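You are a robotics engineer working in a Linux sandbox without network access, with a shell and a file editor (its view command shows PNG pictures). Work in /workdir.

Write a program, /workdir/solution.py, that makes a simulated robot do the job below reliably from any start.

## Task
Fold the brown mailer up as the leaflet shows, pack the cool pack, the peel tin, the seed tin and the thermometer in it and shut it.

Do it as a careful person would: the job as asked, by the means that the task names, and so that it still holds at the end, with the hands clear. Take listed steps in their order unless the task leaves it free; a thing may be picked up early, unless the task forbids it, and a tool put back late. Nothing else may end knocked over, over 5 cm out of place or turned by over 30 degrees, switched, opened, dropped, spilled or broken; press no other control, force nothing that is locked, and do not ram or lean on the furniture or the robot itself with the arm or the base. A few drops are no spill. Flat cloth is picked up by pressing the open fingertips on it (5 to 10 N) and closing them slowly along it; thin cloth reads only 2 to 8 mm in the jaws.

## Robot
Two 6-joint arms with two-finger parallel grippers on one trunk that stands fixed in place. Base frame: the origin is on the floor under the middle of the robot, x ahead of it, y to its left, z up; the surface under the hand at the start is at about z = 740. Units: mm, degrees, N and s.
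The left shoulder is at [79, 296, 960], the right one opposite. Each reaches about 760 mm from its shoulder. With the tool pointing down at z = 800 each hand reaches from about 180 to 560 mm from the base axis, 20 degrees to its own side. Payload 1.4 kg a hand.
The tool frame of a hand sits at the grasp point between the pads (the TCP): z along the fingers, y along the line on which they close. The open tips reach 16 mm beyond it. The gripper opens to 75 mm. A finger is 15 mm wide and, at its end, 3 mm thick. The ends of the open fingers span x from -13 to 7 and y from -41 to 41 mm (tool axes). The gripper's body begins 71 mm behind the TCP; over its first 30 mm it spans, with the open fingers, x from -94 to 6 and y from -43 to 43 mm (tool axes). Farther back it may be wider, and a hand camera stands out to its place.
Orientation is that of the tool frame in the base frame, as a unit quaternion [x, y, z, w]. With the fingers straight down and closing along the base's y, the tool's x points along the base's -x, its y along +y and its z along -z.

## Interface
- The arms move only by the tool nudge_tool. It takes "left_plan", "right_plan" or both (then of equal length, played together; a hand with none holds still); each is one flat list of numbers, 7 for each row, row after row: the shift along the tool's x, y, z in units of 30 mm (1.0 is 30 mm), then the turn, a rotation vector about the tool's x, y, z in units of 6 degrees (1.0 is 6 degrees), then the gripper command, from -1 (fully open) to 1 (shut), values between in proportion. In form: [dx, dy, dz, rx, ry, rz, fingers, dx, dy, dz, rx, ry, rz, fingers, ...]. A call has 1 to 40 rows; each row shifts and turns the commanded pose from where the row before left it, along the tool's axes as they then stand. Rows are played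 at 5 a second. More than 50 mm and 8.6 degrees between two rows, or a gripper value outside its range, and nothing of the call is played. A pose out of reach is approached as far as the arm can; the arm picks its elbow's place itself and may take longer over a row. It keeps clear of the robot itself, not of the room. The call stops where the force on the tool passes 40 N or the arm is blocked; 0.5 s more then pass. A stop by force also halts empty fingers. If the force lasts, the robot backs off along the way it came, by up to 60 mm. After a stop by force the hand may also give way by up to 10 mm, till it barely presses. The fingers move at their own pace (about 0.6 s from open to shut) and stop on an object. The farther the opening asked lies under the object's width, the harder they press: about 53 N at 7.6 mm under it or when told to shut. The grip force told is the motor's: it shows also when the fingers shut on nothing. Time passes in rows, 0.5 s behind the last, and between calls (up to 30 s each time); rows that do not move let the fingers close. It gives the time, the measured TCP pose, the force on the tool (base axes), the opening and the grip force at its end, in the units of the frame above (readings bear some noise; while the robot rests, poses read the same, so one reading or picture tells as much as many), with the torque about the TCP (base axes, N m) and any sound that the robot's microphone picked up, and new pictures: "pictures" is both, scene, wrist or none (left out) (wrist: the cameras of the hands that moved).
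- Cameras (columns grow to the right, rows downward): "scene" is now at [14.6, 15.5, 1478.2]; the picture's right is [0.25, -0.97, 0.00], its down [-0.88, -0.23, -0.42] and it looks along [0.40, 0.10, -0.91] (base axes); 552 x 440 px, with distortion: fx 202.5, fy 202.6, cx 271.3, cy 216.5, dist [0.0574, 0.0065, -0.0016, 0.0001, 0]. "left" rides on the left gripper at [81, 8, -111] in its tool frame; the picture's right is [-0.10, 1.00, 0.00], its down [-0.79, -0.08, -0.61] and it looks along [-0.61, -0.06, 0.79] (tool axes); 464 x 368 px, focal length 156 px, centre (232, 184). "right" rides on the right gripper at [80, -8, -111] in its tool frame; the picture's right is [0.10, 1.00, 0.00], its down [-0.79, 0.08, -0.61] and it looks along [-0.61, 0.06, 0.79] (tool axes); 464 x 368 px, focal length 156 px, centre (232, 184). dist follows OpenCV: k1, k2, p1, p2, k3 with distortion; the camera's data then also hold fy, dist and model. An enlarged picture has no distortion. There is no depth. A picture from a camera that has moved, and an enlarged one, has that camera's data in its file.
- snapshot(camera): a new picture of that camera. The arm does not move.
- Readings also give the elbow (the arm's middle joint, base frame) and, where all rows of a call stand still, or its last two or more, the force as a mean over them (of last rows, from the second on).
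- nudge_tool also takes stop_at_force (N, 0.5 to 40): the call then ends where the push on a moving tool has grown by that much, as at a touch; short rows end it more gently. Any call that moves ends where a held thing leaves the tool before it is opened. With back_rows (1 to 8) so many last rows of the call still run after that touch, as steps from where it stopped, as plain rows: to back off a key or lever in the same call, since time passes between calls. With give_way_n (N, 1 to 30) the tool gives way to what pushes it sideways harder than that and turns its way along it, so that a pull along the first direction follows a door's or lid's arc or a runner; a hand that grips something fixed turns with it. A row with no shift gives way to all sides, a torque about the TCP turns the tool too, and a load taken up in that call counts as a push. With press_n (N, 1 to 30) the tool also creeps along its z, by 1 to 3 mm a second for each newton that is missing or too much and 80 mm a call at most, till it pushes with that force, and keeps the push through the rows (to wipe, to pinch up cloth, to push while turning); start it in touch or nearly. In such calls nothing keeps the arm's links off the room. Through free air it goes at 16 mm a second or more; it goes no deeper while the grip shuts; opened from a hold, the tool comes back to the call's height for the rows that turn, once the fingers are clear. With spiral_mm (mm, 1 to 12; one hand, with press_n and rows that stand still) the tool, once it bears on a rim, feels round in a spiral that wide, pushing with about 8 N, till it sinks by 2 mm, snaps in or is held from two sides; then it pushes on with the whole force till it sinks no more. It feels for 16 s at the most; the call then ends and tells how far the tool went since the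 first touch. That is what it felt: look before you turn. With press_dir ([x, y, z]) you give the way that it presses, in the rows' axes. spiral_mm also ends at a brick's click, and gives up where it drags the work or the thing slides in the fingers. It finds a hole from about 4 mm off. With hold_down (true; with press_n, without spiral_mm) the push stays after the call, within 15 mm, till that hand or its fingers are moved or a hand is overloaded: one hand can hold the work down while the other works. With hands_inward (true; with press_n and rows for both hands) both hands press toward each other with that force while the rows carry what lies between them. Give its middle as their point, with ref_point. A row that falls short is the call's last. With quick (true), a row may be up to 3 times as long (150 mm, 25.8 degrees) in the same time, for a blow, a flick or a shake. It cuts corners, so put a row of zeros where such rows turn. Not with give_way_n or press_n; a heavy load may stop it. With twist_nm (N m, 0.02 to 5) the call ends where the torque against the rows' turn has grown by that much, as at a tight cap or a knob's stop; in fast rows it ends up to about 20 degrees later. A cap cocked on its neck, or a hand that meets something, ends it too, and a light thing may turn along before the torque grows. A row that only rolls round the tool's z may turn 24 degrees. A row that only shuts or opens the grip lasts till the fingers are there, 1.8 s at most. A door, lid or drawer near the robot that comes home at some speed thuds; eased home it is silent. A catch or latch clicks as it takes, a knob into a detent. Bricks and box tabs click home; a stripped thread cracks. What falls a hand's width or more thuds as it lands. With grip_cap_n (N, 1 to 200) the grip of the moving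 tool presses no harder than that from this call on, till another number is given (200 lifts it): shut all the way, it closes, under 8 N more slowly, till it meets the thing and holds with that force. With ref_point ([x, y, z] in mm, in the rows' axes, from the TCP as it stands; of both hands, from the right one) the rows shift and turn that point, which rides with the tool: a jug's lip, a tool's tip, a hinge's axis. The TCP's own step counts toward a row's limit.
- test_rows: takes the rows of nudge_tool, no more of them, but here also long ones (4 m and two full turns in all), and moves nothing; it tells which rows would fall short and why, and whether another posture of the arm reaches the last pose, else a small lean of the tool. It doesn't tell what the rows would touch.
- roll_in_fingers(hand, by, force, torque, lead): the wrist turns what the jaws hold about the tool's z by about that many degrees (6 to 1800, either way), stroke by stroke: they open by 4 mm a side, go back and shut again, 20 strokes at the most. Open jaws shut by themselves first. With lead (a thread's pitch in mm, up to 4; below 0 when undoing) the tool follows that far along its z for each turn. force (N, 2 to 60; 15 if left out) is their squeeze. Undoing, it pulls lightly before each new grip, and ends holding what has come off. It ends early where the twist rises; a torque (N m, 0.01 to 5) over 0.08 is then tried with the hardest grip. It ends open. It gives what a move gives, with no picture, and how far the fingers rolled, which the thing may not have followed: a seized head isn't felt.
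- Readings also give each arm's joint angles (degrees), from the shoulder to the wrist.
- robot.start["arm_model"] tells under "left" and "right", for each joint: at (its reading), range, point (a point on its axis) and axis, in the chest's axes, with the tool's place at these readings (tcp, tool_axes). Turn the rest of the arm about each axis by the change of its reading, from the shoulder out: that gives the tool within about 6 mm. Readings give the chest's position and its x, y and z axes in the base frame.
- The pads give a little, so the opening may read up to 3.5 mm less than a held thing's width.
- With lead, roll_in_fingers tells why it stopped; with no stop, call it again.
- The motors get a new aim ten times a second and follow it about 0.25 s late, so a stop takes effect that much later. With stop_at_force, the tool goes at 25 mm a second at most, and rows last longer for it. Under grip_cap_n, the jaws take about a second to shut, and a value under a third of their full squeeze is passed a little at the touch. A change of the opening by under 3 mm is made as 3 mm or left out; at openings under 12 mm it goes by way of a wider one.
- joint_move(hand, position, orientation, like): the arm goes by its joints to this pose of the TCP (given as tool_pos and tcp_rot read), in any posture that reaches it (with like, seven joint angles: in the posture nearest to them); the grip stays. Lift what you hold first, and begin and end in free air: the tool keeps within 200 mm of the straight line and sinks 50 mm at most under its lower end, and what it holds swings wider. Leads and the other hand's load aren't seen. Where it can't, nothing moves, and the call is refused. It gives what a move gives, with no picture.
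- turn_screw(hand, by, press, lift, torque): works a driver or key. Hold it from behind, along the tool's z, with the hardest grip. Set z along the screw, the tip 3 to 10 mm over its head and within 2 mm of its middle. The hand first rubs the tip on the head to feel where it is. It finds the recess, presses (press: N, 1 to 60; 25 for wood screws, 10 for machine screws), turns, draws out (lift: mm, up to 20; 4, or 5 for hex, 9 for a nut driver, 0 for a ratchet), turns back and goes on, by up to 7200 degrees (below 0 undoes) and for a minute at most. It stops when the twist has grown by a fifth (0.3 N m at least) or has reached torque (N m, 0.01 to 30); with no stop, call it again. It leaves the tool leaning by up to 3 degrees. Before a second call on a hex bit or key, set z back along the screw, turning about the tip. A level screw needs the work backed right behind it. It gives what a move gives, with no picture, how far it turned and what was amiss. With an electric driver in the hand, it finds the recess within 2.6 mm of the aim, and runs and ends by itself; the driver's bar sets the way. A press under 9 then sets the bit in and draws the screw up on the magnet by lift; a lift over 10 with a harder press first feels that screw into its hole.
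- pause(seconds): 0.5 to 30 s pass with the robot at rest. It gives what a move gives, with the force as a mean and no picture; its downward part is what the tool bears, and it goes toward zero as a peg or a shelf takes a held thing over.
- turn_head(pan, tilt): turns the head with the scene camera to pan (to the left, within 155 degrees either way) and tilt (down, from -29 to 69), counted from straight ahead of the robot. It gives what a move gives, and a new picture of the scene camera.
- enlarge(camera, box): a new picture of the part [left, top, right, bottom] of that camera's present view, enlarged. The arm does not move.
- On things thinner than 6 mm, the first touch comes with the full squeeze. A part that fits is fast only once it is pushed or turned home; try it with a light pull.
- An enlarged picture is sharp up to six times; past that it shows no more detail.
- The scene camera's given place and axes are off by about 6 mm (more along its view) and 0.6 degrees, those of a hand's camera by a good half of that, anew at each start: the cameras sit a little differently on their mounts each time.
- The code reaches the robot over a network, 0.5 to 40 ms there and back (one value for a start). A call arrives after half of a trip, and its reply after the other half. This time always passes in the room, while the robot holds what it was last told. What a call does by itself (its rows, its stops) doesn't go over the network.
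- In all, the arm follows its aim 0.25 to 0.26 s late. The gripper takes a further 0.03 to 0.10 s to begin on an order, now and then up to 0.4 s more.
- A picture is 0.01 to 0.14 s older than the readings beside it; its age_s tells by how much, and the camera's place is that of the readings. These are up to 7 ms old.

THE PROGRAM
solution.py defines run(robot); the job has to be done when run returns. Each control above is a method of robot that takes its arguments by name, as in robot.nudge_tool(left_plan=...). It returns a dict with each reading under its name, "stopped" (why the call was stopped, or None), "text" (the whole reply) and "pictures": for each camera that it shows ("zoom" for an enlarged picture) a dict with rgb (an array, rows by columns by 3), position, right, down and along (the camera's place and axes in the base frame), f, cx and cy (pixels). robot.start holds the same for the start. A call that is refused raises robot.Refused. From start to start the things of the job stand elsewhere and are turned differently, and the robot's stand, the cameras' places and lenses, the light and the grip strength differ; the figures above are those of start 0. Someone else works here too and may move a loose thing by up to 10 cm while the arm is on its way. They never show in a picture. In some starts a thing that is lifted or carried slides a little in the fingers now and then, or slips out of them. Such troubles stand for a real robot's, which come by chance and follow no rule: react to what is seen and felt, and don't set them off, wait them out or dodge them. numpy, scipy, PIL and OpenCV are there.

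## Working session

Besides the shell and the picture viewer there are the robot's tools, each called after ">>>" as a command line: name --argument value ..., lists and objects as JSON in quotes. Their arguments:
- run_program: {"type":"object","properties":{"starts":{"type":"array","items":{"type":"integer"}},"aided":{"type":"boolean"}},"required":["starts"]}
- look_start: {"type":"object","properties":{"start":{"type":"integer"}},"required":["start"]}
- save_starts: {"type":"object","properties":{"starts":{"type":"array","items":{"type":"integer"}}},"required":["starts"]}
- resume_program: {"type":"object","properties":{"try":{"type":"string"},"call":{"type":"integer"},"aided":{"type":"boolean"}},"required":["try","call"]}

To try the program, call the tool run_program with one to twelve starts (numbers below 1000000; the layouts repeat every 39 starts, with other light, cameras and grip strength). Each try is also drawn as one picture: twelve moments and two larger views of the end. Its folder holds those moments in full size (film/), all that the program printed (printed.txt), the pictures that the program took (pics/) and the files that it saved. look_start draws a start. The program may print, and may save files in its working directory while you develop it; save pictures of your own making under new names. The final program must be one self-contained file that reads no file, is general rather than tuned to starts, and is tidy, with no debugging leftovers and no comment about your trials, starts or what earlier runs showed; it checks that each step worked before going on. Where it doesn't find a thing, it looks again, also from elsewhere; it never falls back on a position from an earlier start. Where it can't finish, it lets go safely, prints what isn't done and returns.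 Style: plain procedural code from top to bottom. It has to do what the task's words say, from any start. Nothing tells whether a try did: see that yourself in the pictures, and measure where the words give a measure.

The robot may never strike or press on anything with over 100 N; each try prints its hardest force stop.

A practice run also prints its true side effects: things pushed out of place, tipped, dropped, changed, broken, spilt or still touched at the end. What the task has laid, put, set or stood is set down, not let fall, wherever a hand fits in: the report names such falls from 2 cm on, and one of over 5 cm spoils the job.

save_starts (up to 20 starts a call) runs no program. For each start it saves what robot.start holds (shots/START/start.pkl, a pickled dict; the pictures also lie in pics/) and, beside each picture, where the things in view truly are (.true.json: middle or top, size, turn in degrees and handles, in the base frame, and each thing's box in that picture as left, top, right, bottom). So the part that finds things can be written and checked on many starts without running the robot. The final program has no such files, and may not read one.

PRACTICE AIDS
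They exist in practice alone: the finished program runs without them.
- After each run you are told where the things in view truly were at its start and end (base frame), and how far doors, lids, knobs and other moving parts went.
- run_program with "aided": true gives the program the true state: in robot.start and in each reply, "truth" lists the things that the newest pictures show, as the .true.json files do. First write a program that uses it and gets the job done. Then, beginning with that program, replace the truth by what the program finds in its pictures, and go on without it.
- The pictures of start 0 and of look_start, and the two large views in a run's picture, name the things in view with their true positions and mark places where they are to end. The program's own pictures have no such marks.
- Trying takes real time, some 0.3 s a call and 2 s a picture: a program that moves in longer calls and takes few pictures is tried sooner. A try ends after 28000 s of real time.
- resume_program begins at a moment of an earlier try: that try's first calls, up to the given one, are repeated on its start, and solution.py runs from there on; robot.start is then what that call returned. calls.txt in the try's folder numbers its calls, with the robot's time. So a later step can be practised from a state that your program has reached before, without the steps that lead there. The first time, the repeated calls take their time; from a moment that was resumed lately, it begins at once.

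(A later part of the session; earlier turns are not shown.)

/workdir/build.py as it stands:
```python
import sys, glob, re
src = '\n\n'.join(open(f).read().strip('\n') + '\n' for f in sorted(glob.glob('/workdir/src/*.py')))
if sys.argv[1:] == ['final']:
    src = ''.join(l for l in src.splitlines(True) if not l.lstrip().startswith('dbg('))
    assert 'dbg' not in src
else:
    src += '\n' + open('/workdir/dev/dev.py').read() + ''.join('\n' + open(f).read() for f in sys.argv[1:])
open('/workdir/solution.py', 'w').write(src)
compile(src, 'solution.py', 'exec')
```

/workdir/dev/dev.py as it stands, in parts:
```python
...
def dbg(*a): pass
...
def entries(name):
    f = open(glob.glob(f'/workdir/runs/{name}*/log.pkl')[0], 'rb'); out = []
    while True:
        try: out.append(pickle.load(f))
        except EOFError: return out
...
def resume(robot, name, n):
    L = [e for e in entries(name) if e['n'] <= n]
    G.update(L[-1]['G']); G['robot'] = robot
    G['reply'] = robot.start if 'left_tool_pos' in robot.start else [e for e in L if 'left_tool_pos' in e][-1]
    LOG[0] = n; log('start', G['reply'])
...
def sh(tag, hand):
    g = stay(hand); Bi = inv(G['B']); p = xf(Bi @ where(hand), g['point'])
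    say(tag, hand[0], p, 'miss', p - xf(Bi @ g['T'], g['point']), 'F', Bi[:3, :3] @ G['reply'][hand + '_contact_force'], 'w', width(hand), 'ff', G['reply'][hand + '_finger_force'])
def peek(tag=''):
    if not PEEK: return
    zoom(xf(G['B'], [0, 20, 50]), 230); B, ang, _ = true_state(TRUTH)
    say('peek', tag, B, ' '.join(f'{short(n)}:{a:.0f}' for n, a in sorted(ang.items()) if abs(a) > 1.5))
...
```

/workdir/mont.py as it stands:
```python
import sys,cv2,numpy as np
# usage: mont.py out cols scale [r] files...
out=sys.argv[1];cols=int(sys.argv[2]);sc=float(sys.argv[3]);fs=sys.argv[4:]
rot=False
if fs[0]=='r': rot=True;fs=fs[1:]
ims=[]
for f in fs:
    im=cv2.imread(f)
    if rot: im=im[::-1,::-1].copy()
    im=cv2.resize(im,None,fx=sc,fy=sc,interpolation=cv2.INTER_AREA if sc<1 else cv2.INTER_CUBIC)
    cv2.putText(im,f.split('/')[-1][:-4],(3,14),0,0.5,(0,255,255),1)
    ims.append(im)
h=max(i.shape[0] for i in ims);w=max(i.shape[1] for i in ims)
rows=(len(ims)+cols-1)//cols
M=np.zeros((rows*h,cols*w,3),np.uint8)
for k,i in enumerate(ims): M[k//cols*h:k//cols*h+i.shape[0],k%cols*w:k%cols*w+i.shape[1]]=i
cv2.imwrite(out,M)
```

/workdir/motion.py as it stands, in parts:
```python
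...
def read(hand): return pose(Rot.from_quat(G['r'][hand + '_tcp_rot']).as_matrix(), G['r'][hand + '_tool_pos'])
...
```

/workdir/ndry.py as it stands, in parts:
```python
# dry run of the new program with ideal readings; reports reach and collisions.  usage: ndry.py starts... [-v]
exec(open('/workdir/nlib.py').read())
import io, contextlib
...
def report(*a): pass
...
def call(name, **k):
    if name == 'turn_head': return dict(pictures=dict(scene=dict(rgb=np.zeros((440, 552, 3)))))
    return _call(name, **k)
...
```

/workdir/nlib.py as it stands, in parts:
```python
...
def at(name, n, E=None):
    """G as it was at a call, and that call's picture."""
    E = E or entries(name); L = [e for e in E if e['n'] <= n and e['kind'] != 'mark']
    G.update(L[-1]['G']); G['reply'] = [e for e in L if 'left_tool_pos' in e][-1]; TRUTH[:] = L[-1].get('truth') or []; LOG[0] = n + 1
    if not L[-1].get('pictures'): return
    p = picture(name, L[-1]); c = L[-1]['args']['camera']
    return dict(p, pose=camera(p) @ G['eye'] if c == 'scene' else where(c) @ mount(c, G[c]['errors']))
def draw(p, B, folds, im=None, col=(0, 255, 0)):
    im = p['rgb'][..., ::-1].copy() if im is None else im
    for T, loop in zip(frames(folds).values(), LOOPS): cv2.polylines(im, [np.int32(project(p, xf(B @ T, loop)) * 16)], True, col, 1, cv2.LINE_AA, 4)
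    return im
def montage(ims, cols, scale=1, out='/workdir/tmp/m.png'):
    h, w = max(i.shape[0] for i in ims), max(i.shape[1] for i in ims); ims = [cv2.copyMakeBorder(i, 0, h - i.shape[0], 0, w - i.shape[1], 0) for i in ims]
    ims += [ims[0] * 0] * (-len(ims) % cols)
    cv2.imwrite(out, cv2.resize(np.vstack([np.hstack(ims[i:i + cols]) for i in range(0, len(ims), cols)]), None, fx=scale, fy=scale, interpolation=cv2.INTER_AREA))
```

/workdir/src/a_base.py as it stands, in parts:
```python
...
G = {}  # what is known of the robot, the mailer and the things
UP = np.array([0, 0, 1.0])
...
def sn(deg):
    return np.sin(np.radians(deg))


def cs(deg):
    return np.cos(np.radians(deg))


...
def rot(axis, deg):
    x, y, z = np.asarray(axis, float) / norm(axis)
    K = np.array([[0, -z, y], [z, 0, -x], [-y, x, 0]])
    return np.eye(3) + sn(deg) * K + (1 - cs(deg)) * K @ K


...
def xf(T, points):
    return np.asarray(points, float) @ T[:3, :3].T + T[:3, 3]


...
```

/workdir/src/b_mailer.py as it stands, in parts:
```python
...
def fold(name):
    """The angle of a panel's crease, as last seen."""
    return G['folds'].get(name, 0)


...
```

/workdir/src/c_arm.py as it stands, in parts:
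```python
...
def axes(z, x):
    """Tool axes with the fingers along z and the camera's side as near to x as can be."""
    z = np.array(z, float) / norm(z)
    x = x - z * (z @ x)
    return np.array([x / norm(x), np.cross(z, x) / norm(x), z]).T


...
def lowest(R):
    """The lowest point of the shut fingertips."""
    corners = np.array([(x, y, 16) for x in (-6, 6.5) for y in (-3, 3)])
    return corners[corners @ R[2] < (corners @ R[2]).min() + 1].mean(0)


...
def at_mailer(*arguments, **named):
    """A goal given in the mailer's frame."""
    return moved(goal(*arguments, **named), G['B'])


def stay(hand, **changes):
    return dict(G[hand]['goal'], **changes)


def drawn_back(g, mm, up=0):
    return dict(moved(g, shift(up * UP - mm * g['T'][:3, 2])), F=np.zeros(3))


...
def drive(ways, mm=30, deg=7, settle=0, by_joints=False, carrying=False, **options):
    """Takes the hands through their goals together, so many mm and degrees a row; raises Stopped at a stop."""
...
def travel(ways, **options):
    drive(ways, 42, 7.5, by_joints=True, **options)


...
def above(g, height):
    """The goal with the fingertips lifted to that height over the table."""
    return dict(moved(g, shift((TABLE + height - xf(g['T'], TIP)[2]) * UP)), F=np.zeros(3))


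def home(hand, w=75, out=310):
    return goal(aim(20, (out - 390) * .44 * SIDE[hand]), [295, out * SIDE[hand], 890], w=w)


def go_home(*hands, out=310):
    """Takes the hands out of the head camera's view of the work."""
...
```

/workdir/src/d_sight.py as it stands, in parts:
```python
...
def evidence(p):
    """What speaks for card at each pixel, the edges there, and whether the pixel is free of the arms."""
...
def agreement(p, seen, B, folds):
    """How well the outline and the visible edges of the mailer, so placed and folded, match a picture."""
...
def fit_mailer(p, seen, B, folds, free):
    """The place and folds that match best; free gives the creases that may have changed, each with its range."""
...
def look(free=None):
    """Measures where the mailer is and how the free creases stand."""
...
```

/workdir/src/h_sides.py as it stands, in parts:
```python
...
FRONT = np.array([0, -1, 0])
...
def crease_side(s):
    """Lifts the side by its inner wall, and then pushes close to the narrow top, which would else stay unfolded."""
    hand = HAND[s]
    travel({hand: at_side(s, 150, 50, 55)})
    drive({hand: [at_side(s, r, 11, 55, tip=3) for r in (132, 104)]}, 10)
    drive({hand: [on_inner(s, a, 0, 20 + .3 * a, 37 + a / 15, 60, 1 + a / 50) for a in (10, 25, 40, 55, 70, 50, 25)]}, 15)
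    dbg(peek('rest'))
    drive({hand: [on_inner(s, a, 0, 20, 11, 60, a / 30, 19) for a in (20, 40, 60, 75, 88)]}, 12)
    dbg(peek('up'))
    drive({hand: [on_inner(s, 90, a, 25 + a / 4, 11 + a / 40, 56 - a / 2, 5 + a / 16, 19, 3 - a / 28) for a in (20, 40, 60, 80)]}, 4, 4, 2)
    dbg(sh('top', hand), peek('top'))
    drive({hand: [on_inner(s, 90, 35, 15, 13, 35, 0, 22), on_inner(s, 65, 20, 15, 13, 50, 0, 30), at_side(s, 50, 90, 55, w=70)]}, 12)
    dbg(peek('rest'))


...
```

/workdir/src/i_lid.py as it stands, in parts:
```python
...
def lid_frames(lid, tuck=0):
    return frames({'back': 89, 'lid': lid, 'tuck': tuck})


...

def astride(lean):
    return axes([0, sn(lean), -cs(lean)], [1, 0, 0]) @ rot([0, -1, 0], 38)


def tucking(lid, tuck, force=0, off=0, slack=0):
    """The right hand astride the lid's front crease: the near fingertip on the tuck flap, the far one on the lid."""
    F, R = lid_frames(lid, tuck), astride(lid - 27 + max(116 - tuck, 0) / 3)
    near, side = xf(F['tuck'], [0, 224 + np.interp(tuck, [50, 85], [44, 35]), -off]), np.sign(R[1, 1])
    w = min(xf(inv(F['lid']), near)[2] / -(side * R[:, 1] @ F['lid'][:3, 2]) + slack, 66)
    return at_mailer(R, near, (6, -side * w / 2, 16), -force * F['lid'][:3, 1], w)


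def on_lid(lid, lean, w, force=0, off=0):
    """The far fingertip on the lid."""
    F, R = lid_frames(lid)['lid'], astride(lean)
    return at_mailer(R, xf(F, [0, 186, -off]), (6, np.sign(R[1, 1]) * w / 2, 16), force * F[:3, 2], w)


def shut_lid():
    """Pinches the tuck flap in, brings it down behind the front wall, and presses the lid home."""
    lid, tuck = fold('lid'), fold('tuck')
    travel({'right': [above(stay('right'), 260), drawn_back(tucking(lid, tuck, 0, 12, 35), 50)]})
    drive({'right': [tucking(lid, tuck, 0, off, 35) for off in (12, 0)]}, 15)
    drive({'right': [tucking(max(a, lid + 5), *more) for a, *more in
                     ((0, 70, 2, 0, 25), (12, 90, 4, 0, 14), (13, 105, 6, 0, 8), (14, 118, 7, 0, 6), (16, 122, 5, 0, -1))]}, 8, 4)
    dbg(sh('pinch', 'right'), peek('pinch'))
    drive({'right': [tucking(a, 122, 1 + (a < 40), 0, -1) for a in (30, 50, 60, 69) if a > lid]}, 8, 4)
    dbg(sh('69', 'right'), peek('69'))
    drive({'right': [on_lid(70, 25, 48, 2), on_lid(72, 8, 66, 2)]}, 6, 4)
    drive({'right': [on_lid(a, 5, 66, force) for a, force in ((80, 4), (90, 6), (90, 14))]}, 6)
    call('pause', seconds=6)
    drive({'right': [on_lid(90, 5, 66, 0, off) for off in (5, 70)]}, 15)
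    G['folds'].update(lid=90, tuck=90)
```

```bash
cd /workdir; sed -E 's/(be|fe)[LR]:[0-9]+ //g' runs/074_start24/printed.txt | head -90; cd runs/074_start24; python3 ../../mont.py ../../tmp/m.png 3 1 L458_zoom.png L462_zoom.png L464_zoom.png L470_zoom.png L475_zoom.png L485_zoom.png
```

```text
265 peek rest [395.   6. -89.   0.] back:83 front:86 iR:18 oR:32
267 peek up [395.   6. -89.   0.] back:83 front:86 iR:18 oR:90 tR:3
268 top r [ 81.7 -13.9  50.3] miss [ 6.6  0.1 -4. ] F [-1.9  1.4  6.9] w 20.3 ff 2.1
269 peek top [395.   6. -89.   0.] back:83 front:85 iR:52 oR:88 tR:87
271 peek rest [395.   5. -89.   0.] back:83 front:85 iR:26 oR:49 tR:44
274 peek up [396.   5. -89.   0.] back:83 front:84 iR:26 oR:90 tR:44
276 peek 222 [396.   6. -89.   0.] back:83 front:84 iR:59 oR:90 tR:83
277 240 r [ 76.1 -13.7  29.8] miss [ 0.9  0.3 -0.6] F [-3.5  5.2 -1.1] w 18.2 ff 17.6
278 peek 240 [396.   6. -89.   0.] back:84 front:84 iR:80 oR:90 tR:84
279 STOPPED stopped in row 3 (right hand): the held thing left the tool; the commanded pose 
280 STOPPED stopped in row 2 (right hand): the held thing left the tool; the commanded pose 
281 shut r [ 85.5 -15.3  33. ] miss [ 0.5 -1.3  0. ] F [-1.9  0.8 -0.5] w 13.0 ff 1.6
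282 peek shut [395.   5. -89.   0.] back:84 front:84 iR:105 oR:90 tR:69
283 seat r [ 87.5 -19.6  18.6] miss [ 2.5 -5.6 -5.4] F [-0.1 -0.9  3.4] w 9.9 ff 1.1
284 peek seat [395.   5. -89.   0.] back:84 front:84 iR:103 oR:90 tR:77
288 heard click, click
288 press r [ 89.6 -20.3  59.6] miss [ 1.4 -6.3 -2.4] F [-1.1 -1.1 24.3] w 0.0 ff 43.0
289 peek press [395.   5. -89.   0.] back:84 front:88 iR:93 oR:90 tR:87
296 look [392.   3. -90.] err [-3.9 -1.7 -1. ] tilt 0 front:89 back:87 lid:-24 oR:89/90 tR:82/90 iR:95/90
296 MARK lifting the left inner wall t=535
299 pinch -3.7 l [-191.1  -14.8   -0.8] miss [-5.3 -4.8 -2.2] F [-0.7 -2.6 22.2] w 54.1 ff 7.9
302 tilted 32 45.8
308 look [393.  -6. -89.] err [-4. -2. -1.] tilt 0 iL:17/17
308 MARK folding the left side wall t=565
315 peek rest [397.  -4. -88.   0.] back:88 front:88 iL:18 iR:90 oL:32 oR:90 tR:90
317 peek up [397.  -4. -88.   0.] front:88 iL:18 iR:90 oL:89 oR:90 tL:2 tR:90
318 top l [-76.9 -16.5  58.3] miss [-1.9 -2.5  3.9] F [-6.1 -5.8 32.8] w 19.2 ff 1.4
319 peek top [397.  -4. -88.   0.] front:88 iL:34 iR:90 oL:90 oR:90 tL:54 tR:89
321 peek rest [397.  -4. -88.   0.] back:88 front:88 iL:18 iR:90 oL:49 oR:90 tL:26 tR:89
324 peek up [397.  -4. -88.   0.] front:88 iL:20 iR:90 oL:90 oR:90 tL:30 tR:89
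326 peek 222 [397.  -4. -88.   0.] front:88 iL:46 iR:90 oL:88 oR:90 tL:98 tR:89
327 STOPPED stopped in row 4 (left hand): the held thing left the tool; the commanded pose i
328 240 l [-76.1 -13.8  31. ] miss [-0.9  0.2  0.7] F [0.9 1.4 0.1] w 17.4 ff 3.2
329 peek 240 [397.  -4. -88.   0.] front:88 iL:88 iR:90 oL:89 oR:90 tL:78 tR:89
330 STOPPED stopped in row 4 (left hand): the held thing left the tool; the commanded pose i
331 shut l [-85.1 -13.3  33.8] miss [-0.1  0.7  0.8] F [-0.2 -1.2 -4.2] w 9.6 ff 9.0
332 peek shut [398.  -4. -88.   0.] front:88 iL:109 iR:90 oL:90 oR:90 tL:69 tR:89
333 heard click, click
333 seat l [-86.4 -13.7  23.3] miss [-1.4  0.3 -0.7] F [-0.  -1.5 12.6] w 9.6 ff 8.7
334 peek seat [398.  -4. -88.   0.] front:89 iL:99 iR:90 oL:90 oR:90 tL:81 tR:89
338 press l [-90.1 -16.9  60.1] miss [-1.9 -2.9 -1.9] F [-1.  -2.2 23.9] w 0.0 ff 43.1
339 peek press [398.  -4. -88.   0.] front:89 iL:93 iR:90 oL:90 oR:90 tL:88 tR:89
346 look [394.  -6. -89.] err [-4.2 -1.7 -1. ] tilt 0 front:91 back:88 lid:-22 oL:90/90 tL:84/87 iL:93/92
346 MARK packing the cool pack t=622
347 cool pack score 0.32
350 cool pack [484. 477.  34.   0.] true [483.0, 480.0, 749.0] -146.0 0
350 grip cool pack ('left', np.float64(33.8), 0, 25, 75)
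352 near [-4.6  2.7  2. ] 1.71
354 holds l [-486.    93.8   12. ] miss [-2.  -0.3 -0.5] F [ 1.3 -4.   1.6] w 49.9 ff 26.5
357 in hand [-1.6  2.1] 1.40 49.9
358 down l [-32.5   3.9  15.5] miss [-0.5 -1.7  1.7] F [-0.6 -1.4 11.7] w 49.9 ff 26.1
362 look [396.  -7. -91.] err [-4.2 -2.2 -0.8] tilt 0 front:91/89 back:88 lid:-22 tuck:19 feR:83/90 beR:84/90 oR:89/90 tR:82/89 iR:95/90 oL:90/90 tL:84/87 iL:93/92
363 cool pack [399.  27.  -0.   3.] true [401.0, 29.0, 752.0] 179.0 0
363 MARK packing the peel tin t=652
364 peel tin score 0.10
367 peel tin [409. 388.   0.   0.] true [407.0, 391.0, 749.0] -5.0 0
367 grip peel tin ('left', 345, 0, 25, 74)
369 near [-5.   1.9  0. ] 1.62
371 holds l [-396.8    3.4   11.8] miss [ 0.5  0.6 -0.7] F [ 0.6 -0.8  0.5] w 43.9 ff 27.8
374 in hand [-17.5   3. ] 0.07 43.9
375 down l [29.7  0.9 15.6] miss [-2.3 -3.1  1.8] F [ 1.8 -1.2 12.6] w 43.9 ff 27.4
379 look [396.  -7. -91.] err [-4.2 -2.2 -0.8] tilt 0 front:91/89 back:88 lid:-22 tuck:19 feR:83/90 beR:84/90 oR:89/90 tR:82/89 iR:95/90 oL:90/90 tL:84/87 iL:93/92
380 peel tin [397. -39.   0.   3.] true [401.0, -36.0, 752.0] 9.0 0
380 MARK packing the seed tin t=678
381 seed tin score 0.00
384 seed tin [ 408. -419.    0.    0.] true [414.0, -418.0, 749.0] -123.0 0
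384 grip seed tin ('right', 345, 0, 25, 74)
386 near [-3.5 -3.5  0. ] 1.38
388 holds r [415.2  11.8  10.2] miss [ 0.  -2.3 -2.3] F [-0.1 -1.3  2.5] w 44.2 ff 27.4
391 in hand [6.9 0.5] 1.39 44.2
392 down r [33.3 -5.5 32.1] miss [ 1.8 -0.6  0.3] F [ 0.9 -0.8  5.3] w 44.2 ff 27.0
396 look [396.  -7. -91.] err [-4.2 -2.2 -0.8] tilt 0 front:91/89 back:88 lid:-22 tuck:19 beR:84/90 oR:89/90 tR:82/89 iR:95/90 oL:90/90 tL:84/87 iL:93/92
397 seed tin [393. -40.   0.  21.] true [397.0, -38.0, 770.0] -109.0 0
397 MARK packing the thermometer t=702
398 thermometer [ 501. -348.  159.    0.] true [508.0, -346.0, 748.0] -20.0 0
398 grip thermometer ('right', np.float64(338.8), 0, 25, 60)
400 near [-1.6 -2.5  1.2] 1.73
402 holds r [342.5 108.1  11.3] miss [ 0.   0.4 -1.2] F [-1.3 -1.2  1.9] w 31.2 ff 27.2
405 in hand [-0.5 -0.5] 1.75 31.2
406 down r [-33.3   2.1  33.4] miss [ 0.6 -1.3  1.6] F [ 1.  -0.6  9.8] w 31.2 ff 26.8
410 look [399.  -1. -86.] err [-3.9 -2.5 -0.8] tilt 0 front:91/89 back:88 lid:-22 tuck:19 beR:84/90 oR:89/90 tR:82/89 iR:95/90 oL:90/90 tL:84/87 iL:93/92
411 thermometer [400.  27. 178.  21.] true [402.0, 30.0, 769.0] -1.0 0
411 MARK folding the right wing t=723
414 top l [-18.8 101.6 174. ] miss [-0.8 -0.6 -1.8] F [-1.4 -5.4  0.2] w 2.1 ff 56.2
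418 look [398.  -1. -86.] err [-3.9 -2.1 -1. ] tilt 0 lid:14/8
423 peek wing [403.   1. -86.   0.] back:90 iR:90 lid:11 oR:90 tL:87 tR:89 tuck:21 wR:162
429 look [398.  -1. -86.] err [-4.3 -2.1 -0.8] tilt 0 lid:6 tuck:19 wR:94/96
429 MARK folding the left wing t=763
432 top r [ 18.6  40.4 182.1] miss [ 0.6 -0.4 -0.9] F [ 3.4 -4.  -0.7] w 2.1 ff 55.8
436 look [396.  -1. -86.] err [-2.9 -1.4 -1.1] tilt 0 lid:11/7
```

View /workdir/tmp/m.png

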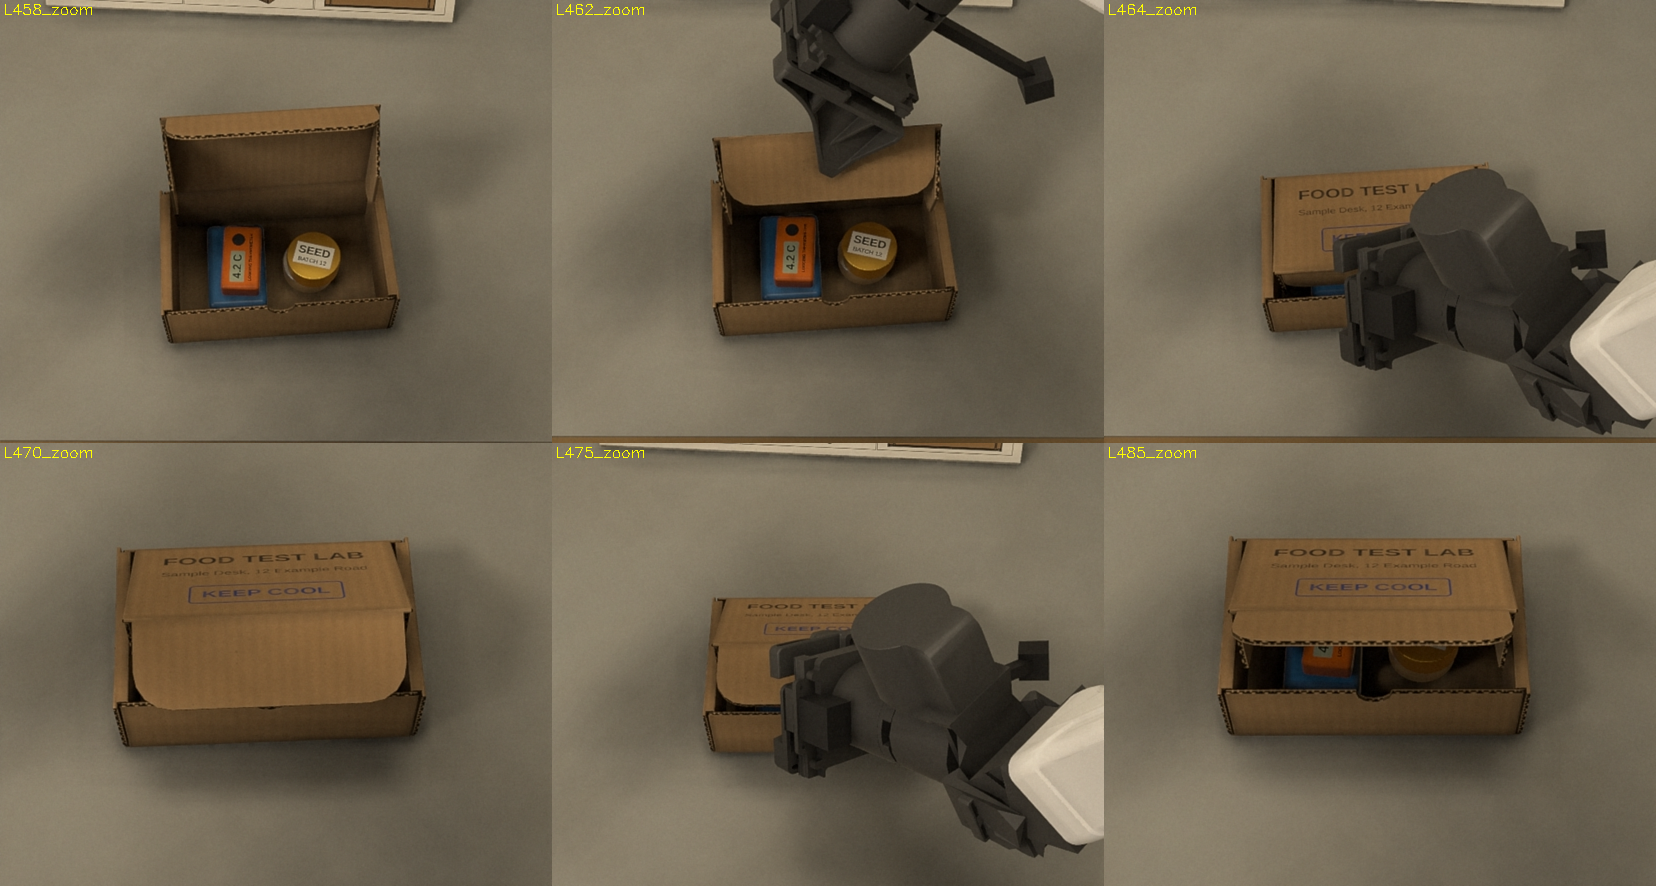

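```bash
cd /workdir && sed -i 's/0, 20, 11, 60, a \/ 30, 19)/0, 20, 11, 60, a \/ 30, 25)/; s/5 + a \/ 16, 19, 3 - a \/ 28)/4 + a \/ 16, 25, 3 - a \/ 28)/; s/on_inner(s, 90, 35, 15, 13, 35, 0, 22)/on_inner(s, 90, 35, 15, 13, 35, 0, 25)/' src/h_sides.py && cat > tmp/r1.py <<'E'
PEEK = True
def side_view(tag):
    call('enlarge', camera='left', box=[140, 60, 324, 206]); peek(tag)
def run(robot):
    resume(robot, '074_start24', 458)
    look({'lid': (-30, 40), 'tuck': (0, 80)})
    travel({'left': at_mailer(axes([sn(50), 0, -cs(50)], UP * -1) @ rot(UP, 0), [-170, -35, 130], w=75)}) if 0 else None
    travel({'left': at_mailer(axes([sn(50), 0, -cs(50)], FRONT), [-150, 30, 100], w=75)})
    call('snapshot', camera='left')
    lid, tuck = fold('lid'), fold('tuck')
    travel({'right': [above(stay('right'), 260), drawn_back(tucking(lid, tuck, 0, 12, 35), 50)]})
    drive({'right': [tucking(lid, tuck, 0, off, 35) for off in (12, 0)]}, 15)
    drive({'right': [tucking(max(a, lid + 5), *more) for a, *more in
                     ((0, 70, 2, 0, 25), (12, 90, 4, 0, 14), (13, 105, 6, 0, 8), (14, 118, 7, 0, 6), (16, 122, 5, 0, -1))]}, 8, 4)
    dbg(sh('pinch', 'right'), peek('pinch'))
    drive({'right': [tucking(a, 122, 1 + (a < 40), 0, -1) for a in (30, 50, 60, 69) if a > lid]}, 8, 4)
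    def see(t): sh(t, 'right'); call('snapshot', camera='left'); peek(t)
    see('69')
    for g in on_lid(70, 25, 48, 2), on_lid(72, 8, 66, 2):
        drive({'right': g}, 6, 4); see('open')
    for a, force in ((80, 4), (90, 6), (90, 14)):
        drive({'right': on_lid(a, 5, 66, force)}, 6); see('push')
    call('pause', seconds=6)
    for off in 5, 25, 70:
        drive({'right': on_lid(90, 5, 66, 0, off)}, 15); see('off')
E
python3 build.py tmp/r1.py
```

```text
(no output)
```

>>> resume_program --try "074_start24" --call 458 --aided true

```text
start 24: the program ran to its end; ended at 867 s after 35 calls; force stops 0; side effects: none; picture: runs/075_start24/film.png
truly, at the start (base frame, mm): brown mailer middle [415.0, -8.0, 741.0], turned -72.0 degrees; cool pack middle [483.0, 480.0, 749.0], turned -146.0 degrees; brown mailer inside top [419.0, -6.0, 743.0], turned -72.0 degrees; peel tin middle [507.0, 230.0, 749.0], turned -20.0 degrees; seed tin middle [605.0, -152.0, 749.0], turned -138.0 degrees; thermometer middle [508.0, -346.0, 748.0], turned -20.0 degrees; brown mailer right front ear middle [372.0, -143.0, 741.0], turned to -0.0 degrees (shut 90.0, open 0.0); brown mailer left inner wall middle [357.0, 170.0, 741.0], turned to 0.0 degrees (shut 90.0, open 0.0); brown mailer right inner wall middle [474.0, -185.0, 741.0], turned to 0.0 degrees (shut 90.0, open 0.0); brown mailer right wall top middle [464.0, -155.0, 741.0], turned to 0.0 degrees (shut 90.0, open 0.0); brown mailer left wall top middle [367.0, 139.0, 741.0], turned to 0.0 degrees (shut 90.0, open 0.0); brown mailer right outer wall middle [454.0, -124.0, 741.0], turned to -0.0 degrees (shut 90.0, open 0.0)
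truly, at the end (base frame, mm): brown mailer left wall top middle [407.0, 92.0, 800.0], turned to 86.8 degrees (shut 90.0, open 0.0); brown mailer lid middle [410.0, 2.0, 797.0], turned to 91.1 degrees (shut 90.0, open 0.0); brown mailer left outer wall middle [407.0, 96.0, 771.0], turned to 89.5 degrees (shut 90.0, open 0.0); brown mailer left inner wall middle [407.0, 88.0, 771.0], turned to 92.5 degrees (shut 90.0, open 0.0); brown mailer left lid wing middle [407.0, 82.0, 776.0], turned to 95.2 degrees (shut 90.0, open 0.0); brown mailer front wall middle [353.0, 0.0, 770.0], turned to 89.1 degrees (shut 90.0, open 0.0); brown mailer tuck flap middle [356.0, 0.0, 769.0], turned to 88.5 degrees (shut 90.0, open 0.0); brown mailer right wall top middle [414.0, -88.0, 800.0], turned to 88.7 degrees (shut 90.0, open 0.0); brown mailer right lid wing middle [413.0, -78.0, 776.0], turned to 95.6 degrees (shut 90.0, open 0.0); brown mailer right inner wall middle [413.0, -84.0, 771.0], turned to 90.6 degrees (shut 90.0, open 0.0); brown mailer right outer wall middle [414.0, -91.0, 771.0], turned to 89.5 degrees (shut 90.0, open 0.0); brown mailer back wall middle [466.0, 4.0, 771.0], turned to 91.3 degrees (shut 90.0, open 0.0); leaflet middle [799.0, 25.0, 873.0], turned -93.0 degrees
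truly, parts that move: brown mailer right front ear turns from 90 (shut) to 0 (open) degrees: -0 at the start, -0 to 90.8 on the way, 89.5 at the end; brown mailer left inner wall turns from 90 (shut) to 0 (open) degrees: 0 at the start, 0 to 109.1 on the way, 92.5 at the end; brown mailer right inner wall turns from 90 (shut) to 0 (open) degrees: 0 at the start, 0 to 106.6 on the way, 90.6 at the end; brown mailer right wall top turns from 90 (shut) to 0 (open) degrees: 0 at the start, 0 to 89.5 on the way, 88.7 at the end; brown mailer left wall top turns from 90 (shut) to 0 (open) degrees: 0 at the start, -0.4 to 97.7 on the way, 86.8 at the end; brown mailer right outer wall turns from 90 (shut) to 0 (open) degrees: -0 at the start, -0 to 90.5 on the way, 89.5 at the end; brown mailer front wall turns from 90 (shut) to 0 (open) degrees: 87.4 at the start, 84.3 to 90.7 on the way, 89.1 at the end; brown mailer left front ear turns from 90 (shut) to 0 (open) degrees: 85.6 at the start, 85.4 to 92.6 on the way, 89.5 at the end
459 look [399.  -1. -86.] err [-3.6 -1.3 -0.1] tilt 0 lid:5 tuck:50
464 pinch r [  0.7   4.6 139.6] miss [ 0.7  0.3 -1. ] F [-1.5  6.2  3.6] w 32.8 ff 2.4
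465 peek pinch [403.   0. -86.   0.] back:90 front:90 iL:92 lid:16 oL:90 tL:87 tR:89 tuck:125 wL:95 wR:96
466 69 r [  1.  -41.3  63.6] miss [ 1.  -1.9 -2. ] F [ 1.1 -0.6  5.6] w 33.0 ff 2.4
468 peek 69 [407.   2. -86.   0.] front:90 feR:90 iL:92 iR:91 lid:70 oL:90 tL:87 tR:89 tuck:122 wL:95 wR:96
469 open r [-3.1 -4.2 91.8] miss [-3.1  4.7  5.5] F [-1.8  2.7 -1.2] w 48.9 ff 1.1
471 peek open [416.   4. -87.   0.] front:89 feR:90 iL:92 lid:66 oL:90 tL:87 tR:89 tuck:104 wL:95 wR:96
472 open r [-3.4  0.  89.1] miss [-3.4  9.8  5.2] F [ 1.4 -2.3  3.2] w 66.3 ff 1.1
474 peek open [414.   4. -88.   0.] front:89 feR:90 iL:92 lid:66 oL:90 tL:87 tR:89 tuck:104 wL:95 wR:96
475 push r [-0.  -8.9 74.4] miss [-0.   3.6  0. ] F [ 1.1 -3.9  1.7] w 66.3 ff 0.5
477 peek push [411.   3. -88.   0.] front:89 feR:90 iL:92 iR:91 lid:78 oL:90 tL:87 tR:89 tuck:99 wL:95 wR:96
478 push r [  0.9 -13.4  60. ] miss [ 0.9  0.7 -1.9] F [0.5 0.3 3.7] w 66.3 ff 1.1
480 peek push [410.   2. -88.   0.] front:89 feR:90 iR:91 lid:89 oL:90 oR:90 tL:87 tR:89 tuck:90 wL:95 wR:96
481 push r [  2.3 -15.9  55.9] miss [ 2.3 -1.8 -6. ] F [ 1.7 -2.9 10. ] w 66.3 ff 0.3
483 peek push [410.   2. -88.   0.] front:89 feR:90 iR:91 lid:91 oL:90 oR:90 tL:87 tR:89 tuck:88 wL:95 wR:96
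485 off r [  3.6 -16.   64.2] miss [ 3.6 -2.1 -2.7] F [-1.3  0.7 -3.5] w 66.3 ff 0.0
487 peek off [410.   2. -88.   0.] front:89 feR:90 iL:92 iR:91 lid:91 oL:90 oR:90 tL:87 tR:89 tuck:88 wR:96
488 off r [  0.4 -13.5  86.9] miss [ 0.4  0.1 -0. ] F [-0.1  0.5 -3.5] w 66.3 ff 0.1
490 peek off [410.   2. -88.   0.] front:89 feR:90 iL:92 iR:91 lid:91 oL:90 tL:87 tR:89 tuck:88 wL:95 wR:96
491 off r [ -0.8 -11.9 132.4] miss [-0.8  0.9  0.4] F [-0.2  0.5 -3.2] w 66.3 ff 0.1
493 peek off [410.   2. -88.   0.] front:89 feR:90 iL:92 iR:91 lid:91 oL:90 tL:87 tR:89 tuck:88 wL:95 wR:96
```

```bash
cd /workdir/runs/075_start24; python3 ../../mont.py ../../tmp/m.png 4 0.9 L467_left.png L470_left.png L473_left.png L476_left.png L479_left.png L482_left.png L492_left.png L493_zoom.png
```

```text
(no output)
```

View /workdir/tmp/m.png

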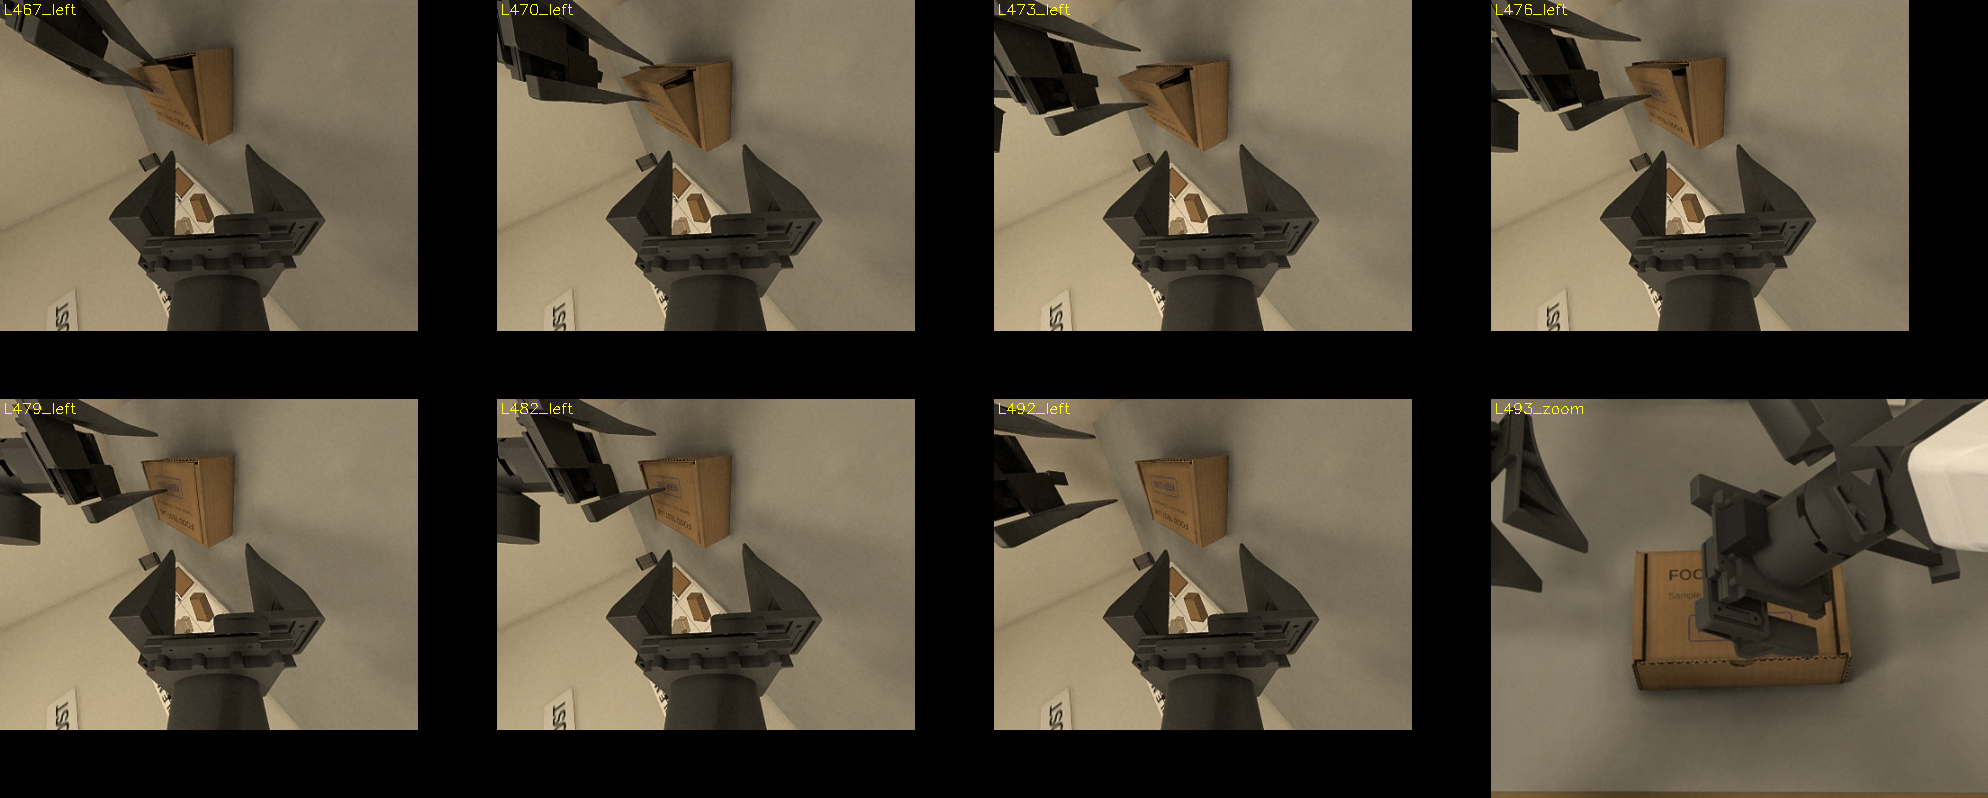

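```bash
cd /workdir && python3 - <<'E'
s = open('src/i_lid.py').read()
s = s[:s.index('def astride')] + '''def tucking(lid, tuck, force=0, off=0, slack=0):
    """The right hand astride the lid's front crease: the near fingertip on the tuck flap, the far one on the lid."""
    F, lean = lid_frames(lid, tuck), lid - 27 + max(116 - tuck, 0) / 3
    R = axes([0, sn(lean), -cs(lean)], [1, 0, 0]) @ rot([0, -1, 0], 38)
    near, side = xf(F['tuck'], [0, 224 + np.interp(tuck, [50, 85], [44, 35]), -off]), np.sign(R[1, 1])
    w = min(xf(inv(F['lid']), near)[2] / -(side * R[:, 1] @ F['lid'][:3, 2]) + slack, 66)
    return at_mailer(R, near, (6, -side * w / 2, 16), -force * F['lid'][:3, 1], w)


def on_lid(lid, force=0, off=0):
    """The left hand's fingertips on the lid."""
    F, R = lid_frames(lid)['lid'], axes([sn(35), 0, -cs(35)], FRONT)
    return at_mailer(R, xf(F, [-50, 192, -off]), lowest(R), force * F[:3, 2])


def shut_lid():
    """One hand pinches the tuck flap in and brings it down behind the front wall, the other presses the lid home."""
    lid, tuck = fold('lid'), fold('tuck')
    travel({'right': [above(stay('right'), 260), drawn_back(tucking(lid, tuck, 0, 12, 35), 50)]})
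    drive({'right': [tucking(lid, tuck, 0, off, 35) for off in (12, 0)]}, 15)
    drive({'right': [tucking(max(a, lid + 3), *more) for a, *more in
                     ((0, 70, 2, 0, 25), (12, 90, 4, 0, 14), (13, 105, 6, 0, 8), (14, 118, 7, 0, 6), (16, 122, 5, 0, -1))]}, 8, 4)
    dbg(sh('pinch', 'right'), peek('pinch'))
    drive({'right': [tucking(a, 122, 1 + (a < 40), 0, -1) for a in (30, 50, 60, 70) if a > lid]}, 8, 4)
    dbg(sh('70', 'right'), peek('70'))
    travel({'left': [above(stay('left', w=0), 170), drawn_back(on_lid(70), 60)]})
    drive({'left': [on_lid(70, 0, 10), on_lid(72, 5)]}, 8, settle=1)
    dbg(sh('72', 'left'), peek('72'))
    drive({'right': [tucking(70, 104, 0, 2, 22), drawn_back(tucking(70, 104, 0, 6, 22), 70)]}, 8, 4)
    dbg(sh('free', 'left'), peek('free'))
    drive({'left': [on_lid(a, force) for a, force in ((80, 5), (90, 6), (90, 13))]}, 6)
    go_home('right')
    call('pause', seconds=4)
    dbg(sh('90', 'left'), peek('90'))
    drive({'left': [on_lid(90, 0, off) for off in (5, 70)]}, 15)
    G['folds'].update(lid=90, tuck=90)
'''
open('src/i_lid.py','w').write(s)
E
cat > tmp/a1.py <<'E'
exec(open('/workdir/nlib.py').read())
E = entries('074_start24'); ims=[]
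for n in 470,485,497,509:
    p = at('074_start24', n, E); seen = evidence(p)
    G['B'], G['folds'] = fit_mailer(p, seen, G['B'], G['folds'], {'lid': (-10, 91), 'tuck': (-20, 100)}); report('')
    print(agreement(p, seen, G['B'], G['folds']))
    ims += [draw(p, G['B'], G['folds'])]
    S = [(agreement(p, seen, G['B'], dict(G['folds'], lid=l, tuck=t)), l, t) for l in range(20,92,2) for t in range(-20,101,4)]
    print(sorted(S)[::-1][:6]); _, l, t = max(S)
    ims += [draw(p, G['B'], dict(G['folds'], lid=l, tuck=t))]
montage(ims,4,.9)
E
python3 tmp/a1.py; python3 ndry.py 24 -v | tail -32
```

```text
470  [414.   5. -88.] err [-4.9 -2.  -0.7] tilt 0 front:91 back:88 lid:63 tuck:19/56 feR:83 beR:84/90 oR:89/90 tR:82/89 iR:95/91 wR:94/96 feL:84 beL:83 oL:90/90 tL:84/87 iL:93/92 wL:102/95
9212.286946542124
[(np.float64(9259.372095991643), 58, 44), (np.float64(9250.950409055602), 58, 48), (np.float64(9242.833086721499), 58, 72), (np.float64(9239.570907543772), 58, 76), (np.float64(9233.79707924185), 60, 32), (np.float64(9228.762093876123), 58, 52)]
485  [434.   9. -90.] err [-4.2 -1.3 -0.3] tilt 0 front:91 back:88 lid:42 tuck:87/-6 feR:83 beR:84/90 oR:89/90 tR:82/89 iR:95/91 wR:94/96 feL:84 beL:83 oL:90/90 tL:84/87 iL:93/93 wL:102/95
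8528.614416104441
[(np.float64(8630.259540045476), 70, -8), (np.float64(8598.38327586776), 72, -12), (np.float64(8596.453386239118), 72, -16), (np.float64(8589.731279762105), 60, -8), (np.float64(8589.159350872626), 70, -20), (np.float64(8583.061880224299), 70, 100)]
497  [430.   9. -90.] err [-4.5 -2.  -0.9] tilt 0 front:91 back:88 lid:59 tuck:10/8 feR:83 beR:84/90 oR:89/90 tR:82/88 iR:95/91 wR:94/96 feL:84 beL:83 oL:90/90 tL:84/87 iL:93/93 wL:102/95
9019.693388282354
[(np.float64(9010.441540286763), 58, 12), (np.float64(9003.082507532634), 60, 4), (np.float64(9000.748611109935), 58, 8), (np.float64(8998.128476550319), 54, 28), (np.float64(8991.352460086766), 54, 24), (np.float64(8988.889108025527), 52, 36)]
509  [451.  17. -82.] err [-3.8 -2.  -0.5] tilt 0 front:91 back:88 lid:43 tuck:61/-7 feR:83 beR:84/90 oR:89/90 tR:82/88 iR:95/91 wR:94/96 feL:84 beL:83 oL:90/90 tL:84/87 iL:93/93 wL:102/95
8525.785308995091
[(np.float64(8568.450592681998), 68, 0), (np.float64(8567.768394144743), 60, -8), (np.float64(8567.617504033871), 58, -4), (np.float64(8557.906216549281), 58, 0), (np.float64(8554.083506534906), 70, -8), (np.float64(8551.632607941048), 68, 100)]
  !! 153 drive 209 97 {'hands': (6, ('j5', 'j5'), 3)}
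  !! 154 drive 209 99 {'hands': (9, ('j5', 'j5'), 0)}
  !! 167 drive 209 95 {'leftbox': (3, ('body', 'fearL'), 2)}
   168 pinch_up tilted 32 55
  !! 175 drive 209 114 {'rightbox': (-3, ('body', 'innerR'), 3)}
  !! 184 drive 209 91 {'hands': (8, ('j5', 'j5'), 13)}
  !! 185 drive 209 93 {'hands': (5, ('j5', 'j5'), 0)}
  !! 186 drive 209 95 {'hands': (9, ('j5', 'j5'), 0)}
  !! 187 drive 209 97 {'hands': (7, ('j5', 'j5'), 3)}
  !! 188 drive 209 99 {'hands': (9, ('j5', 'j5'), 0)}
  !! 194 drive 209 119 {'rightbox': (2, ('body', 'innerR'), 0)}
   196 move_thing grip cool pack ('left', np.float64(34.0), 0, 25, 75)
   197 move_thing near [0. 0. 0.] 2.00
   201 move_thing in hand [0. 0.] 2.00 49
   205 move_thing grip peel tin ('left', 345, 0, 25, 74)
   206 move_thing near [0. 0. 0.] 2.00
   210 move_thing in hand [0. 0.] 2.00 45
   214 move_thing grip seed tin ('right', 345, 0, 25, 74)
   215 move_thing near [0. 0. 0.] 2.00
   219 move_thing in hand [0. 0.] 2.00 45
   223 move_thing grip thermometer ('right', np.float64(-20.0), 0, 25, 60)
   224 move_thing near [0. 0. 0.] 2.00
   228 move_thing in hand [0. 0.] 2.00 31
  !! 240 drive 209 56 {'rightbox': (4, ('body', 'wingR'), 8)}
  !! 255 drive 209 56 {'leftbox': (4, ('body', 'wingL'), 8)}
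  !! 265 drive 209 69 {'hands': (9, ('fing3', 'fing3'), 15)}
  !! 273 drive 209 95 {'rightbox': (-7, ('body', 'tuck'), 11)}
  !! 274 drive 209 98 {'rightbox': (-10, ('body', 'tuck'), 3)}
  !! 276 drive 209 101 {'leftbox': (-18, ('body', 'tuck'), 6)}
  !! 278 drive 209 105 {'leftbox': (-20, ('body', 'wingL'), 3)}
  !! 281 drive 209 109 {'leftbox': (-20, ('body', 'wingL'), 0)}
calls 283
```

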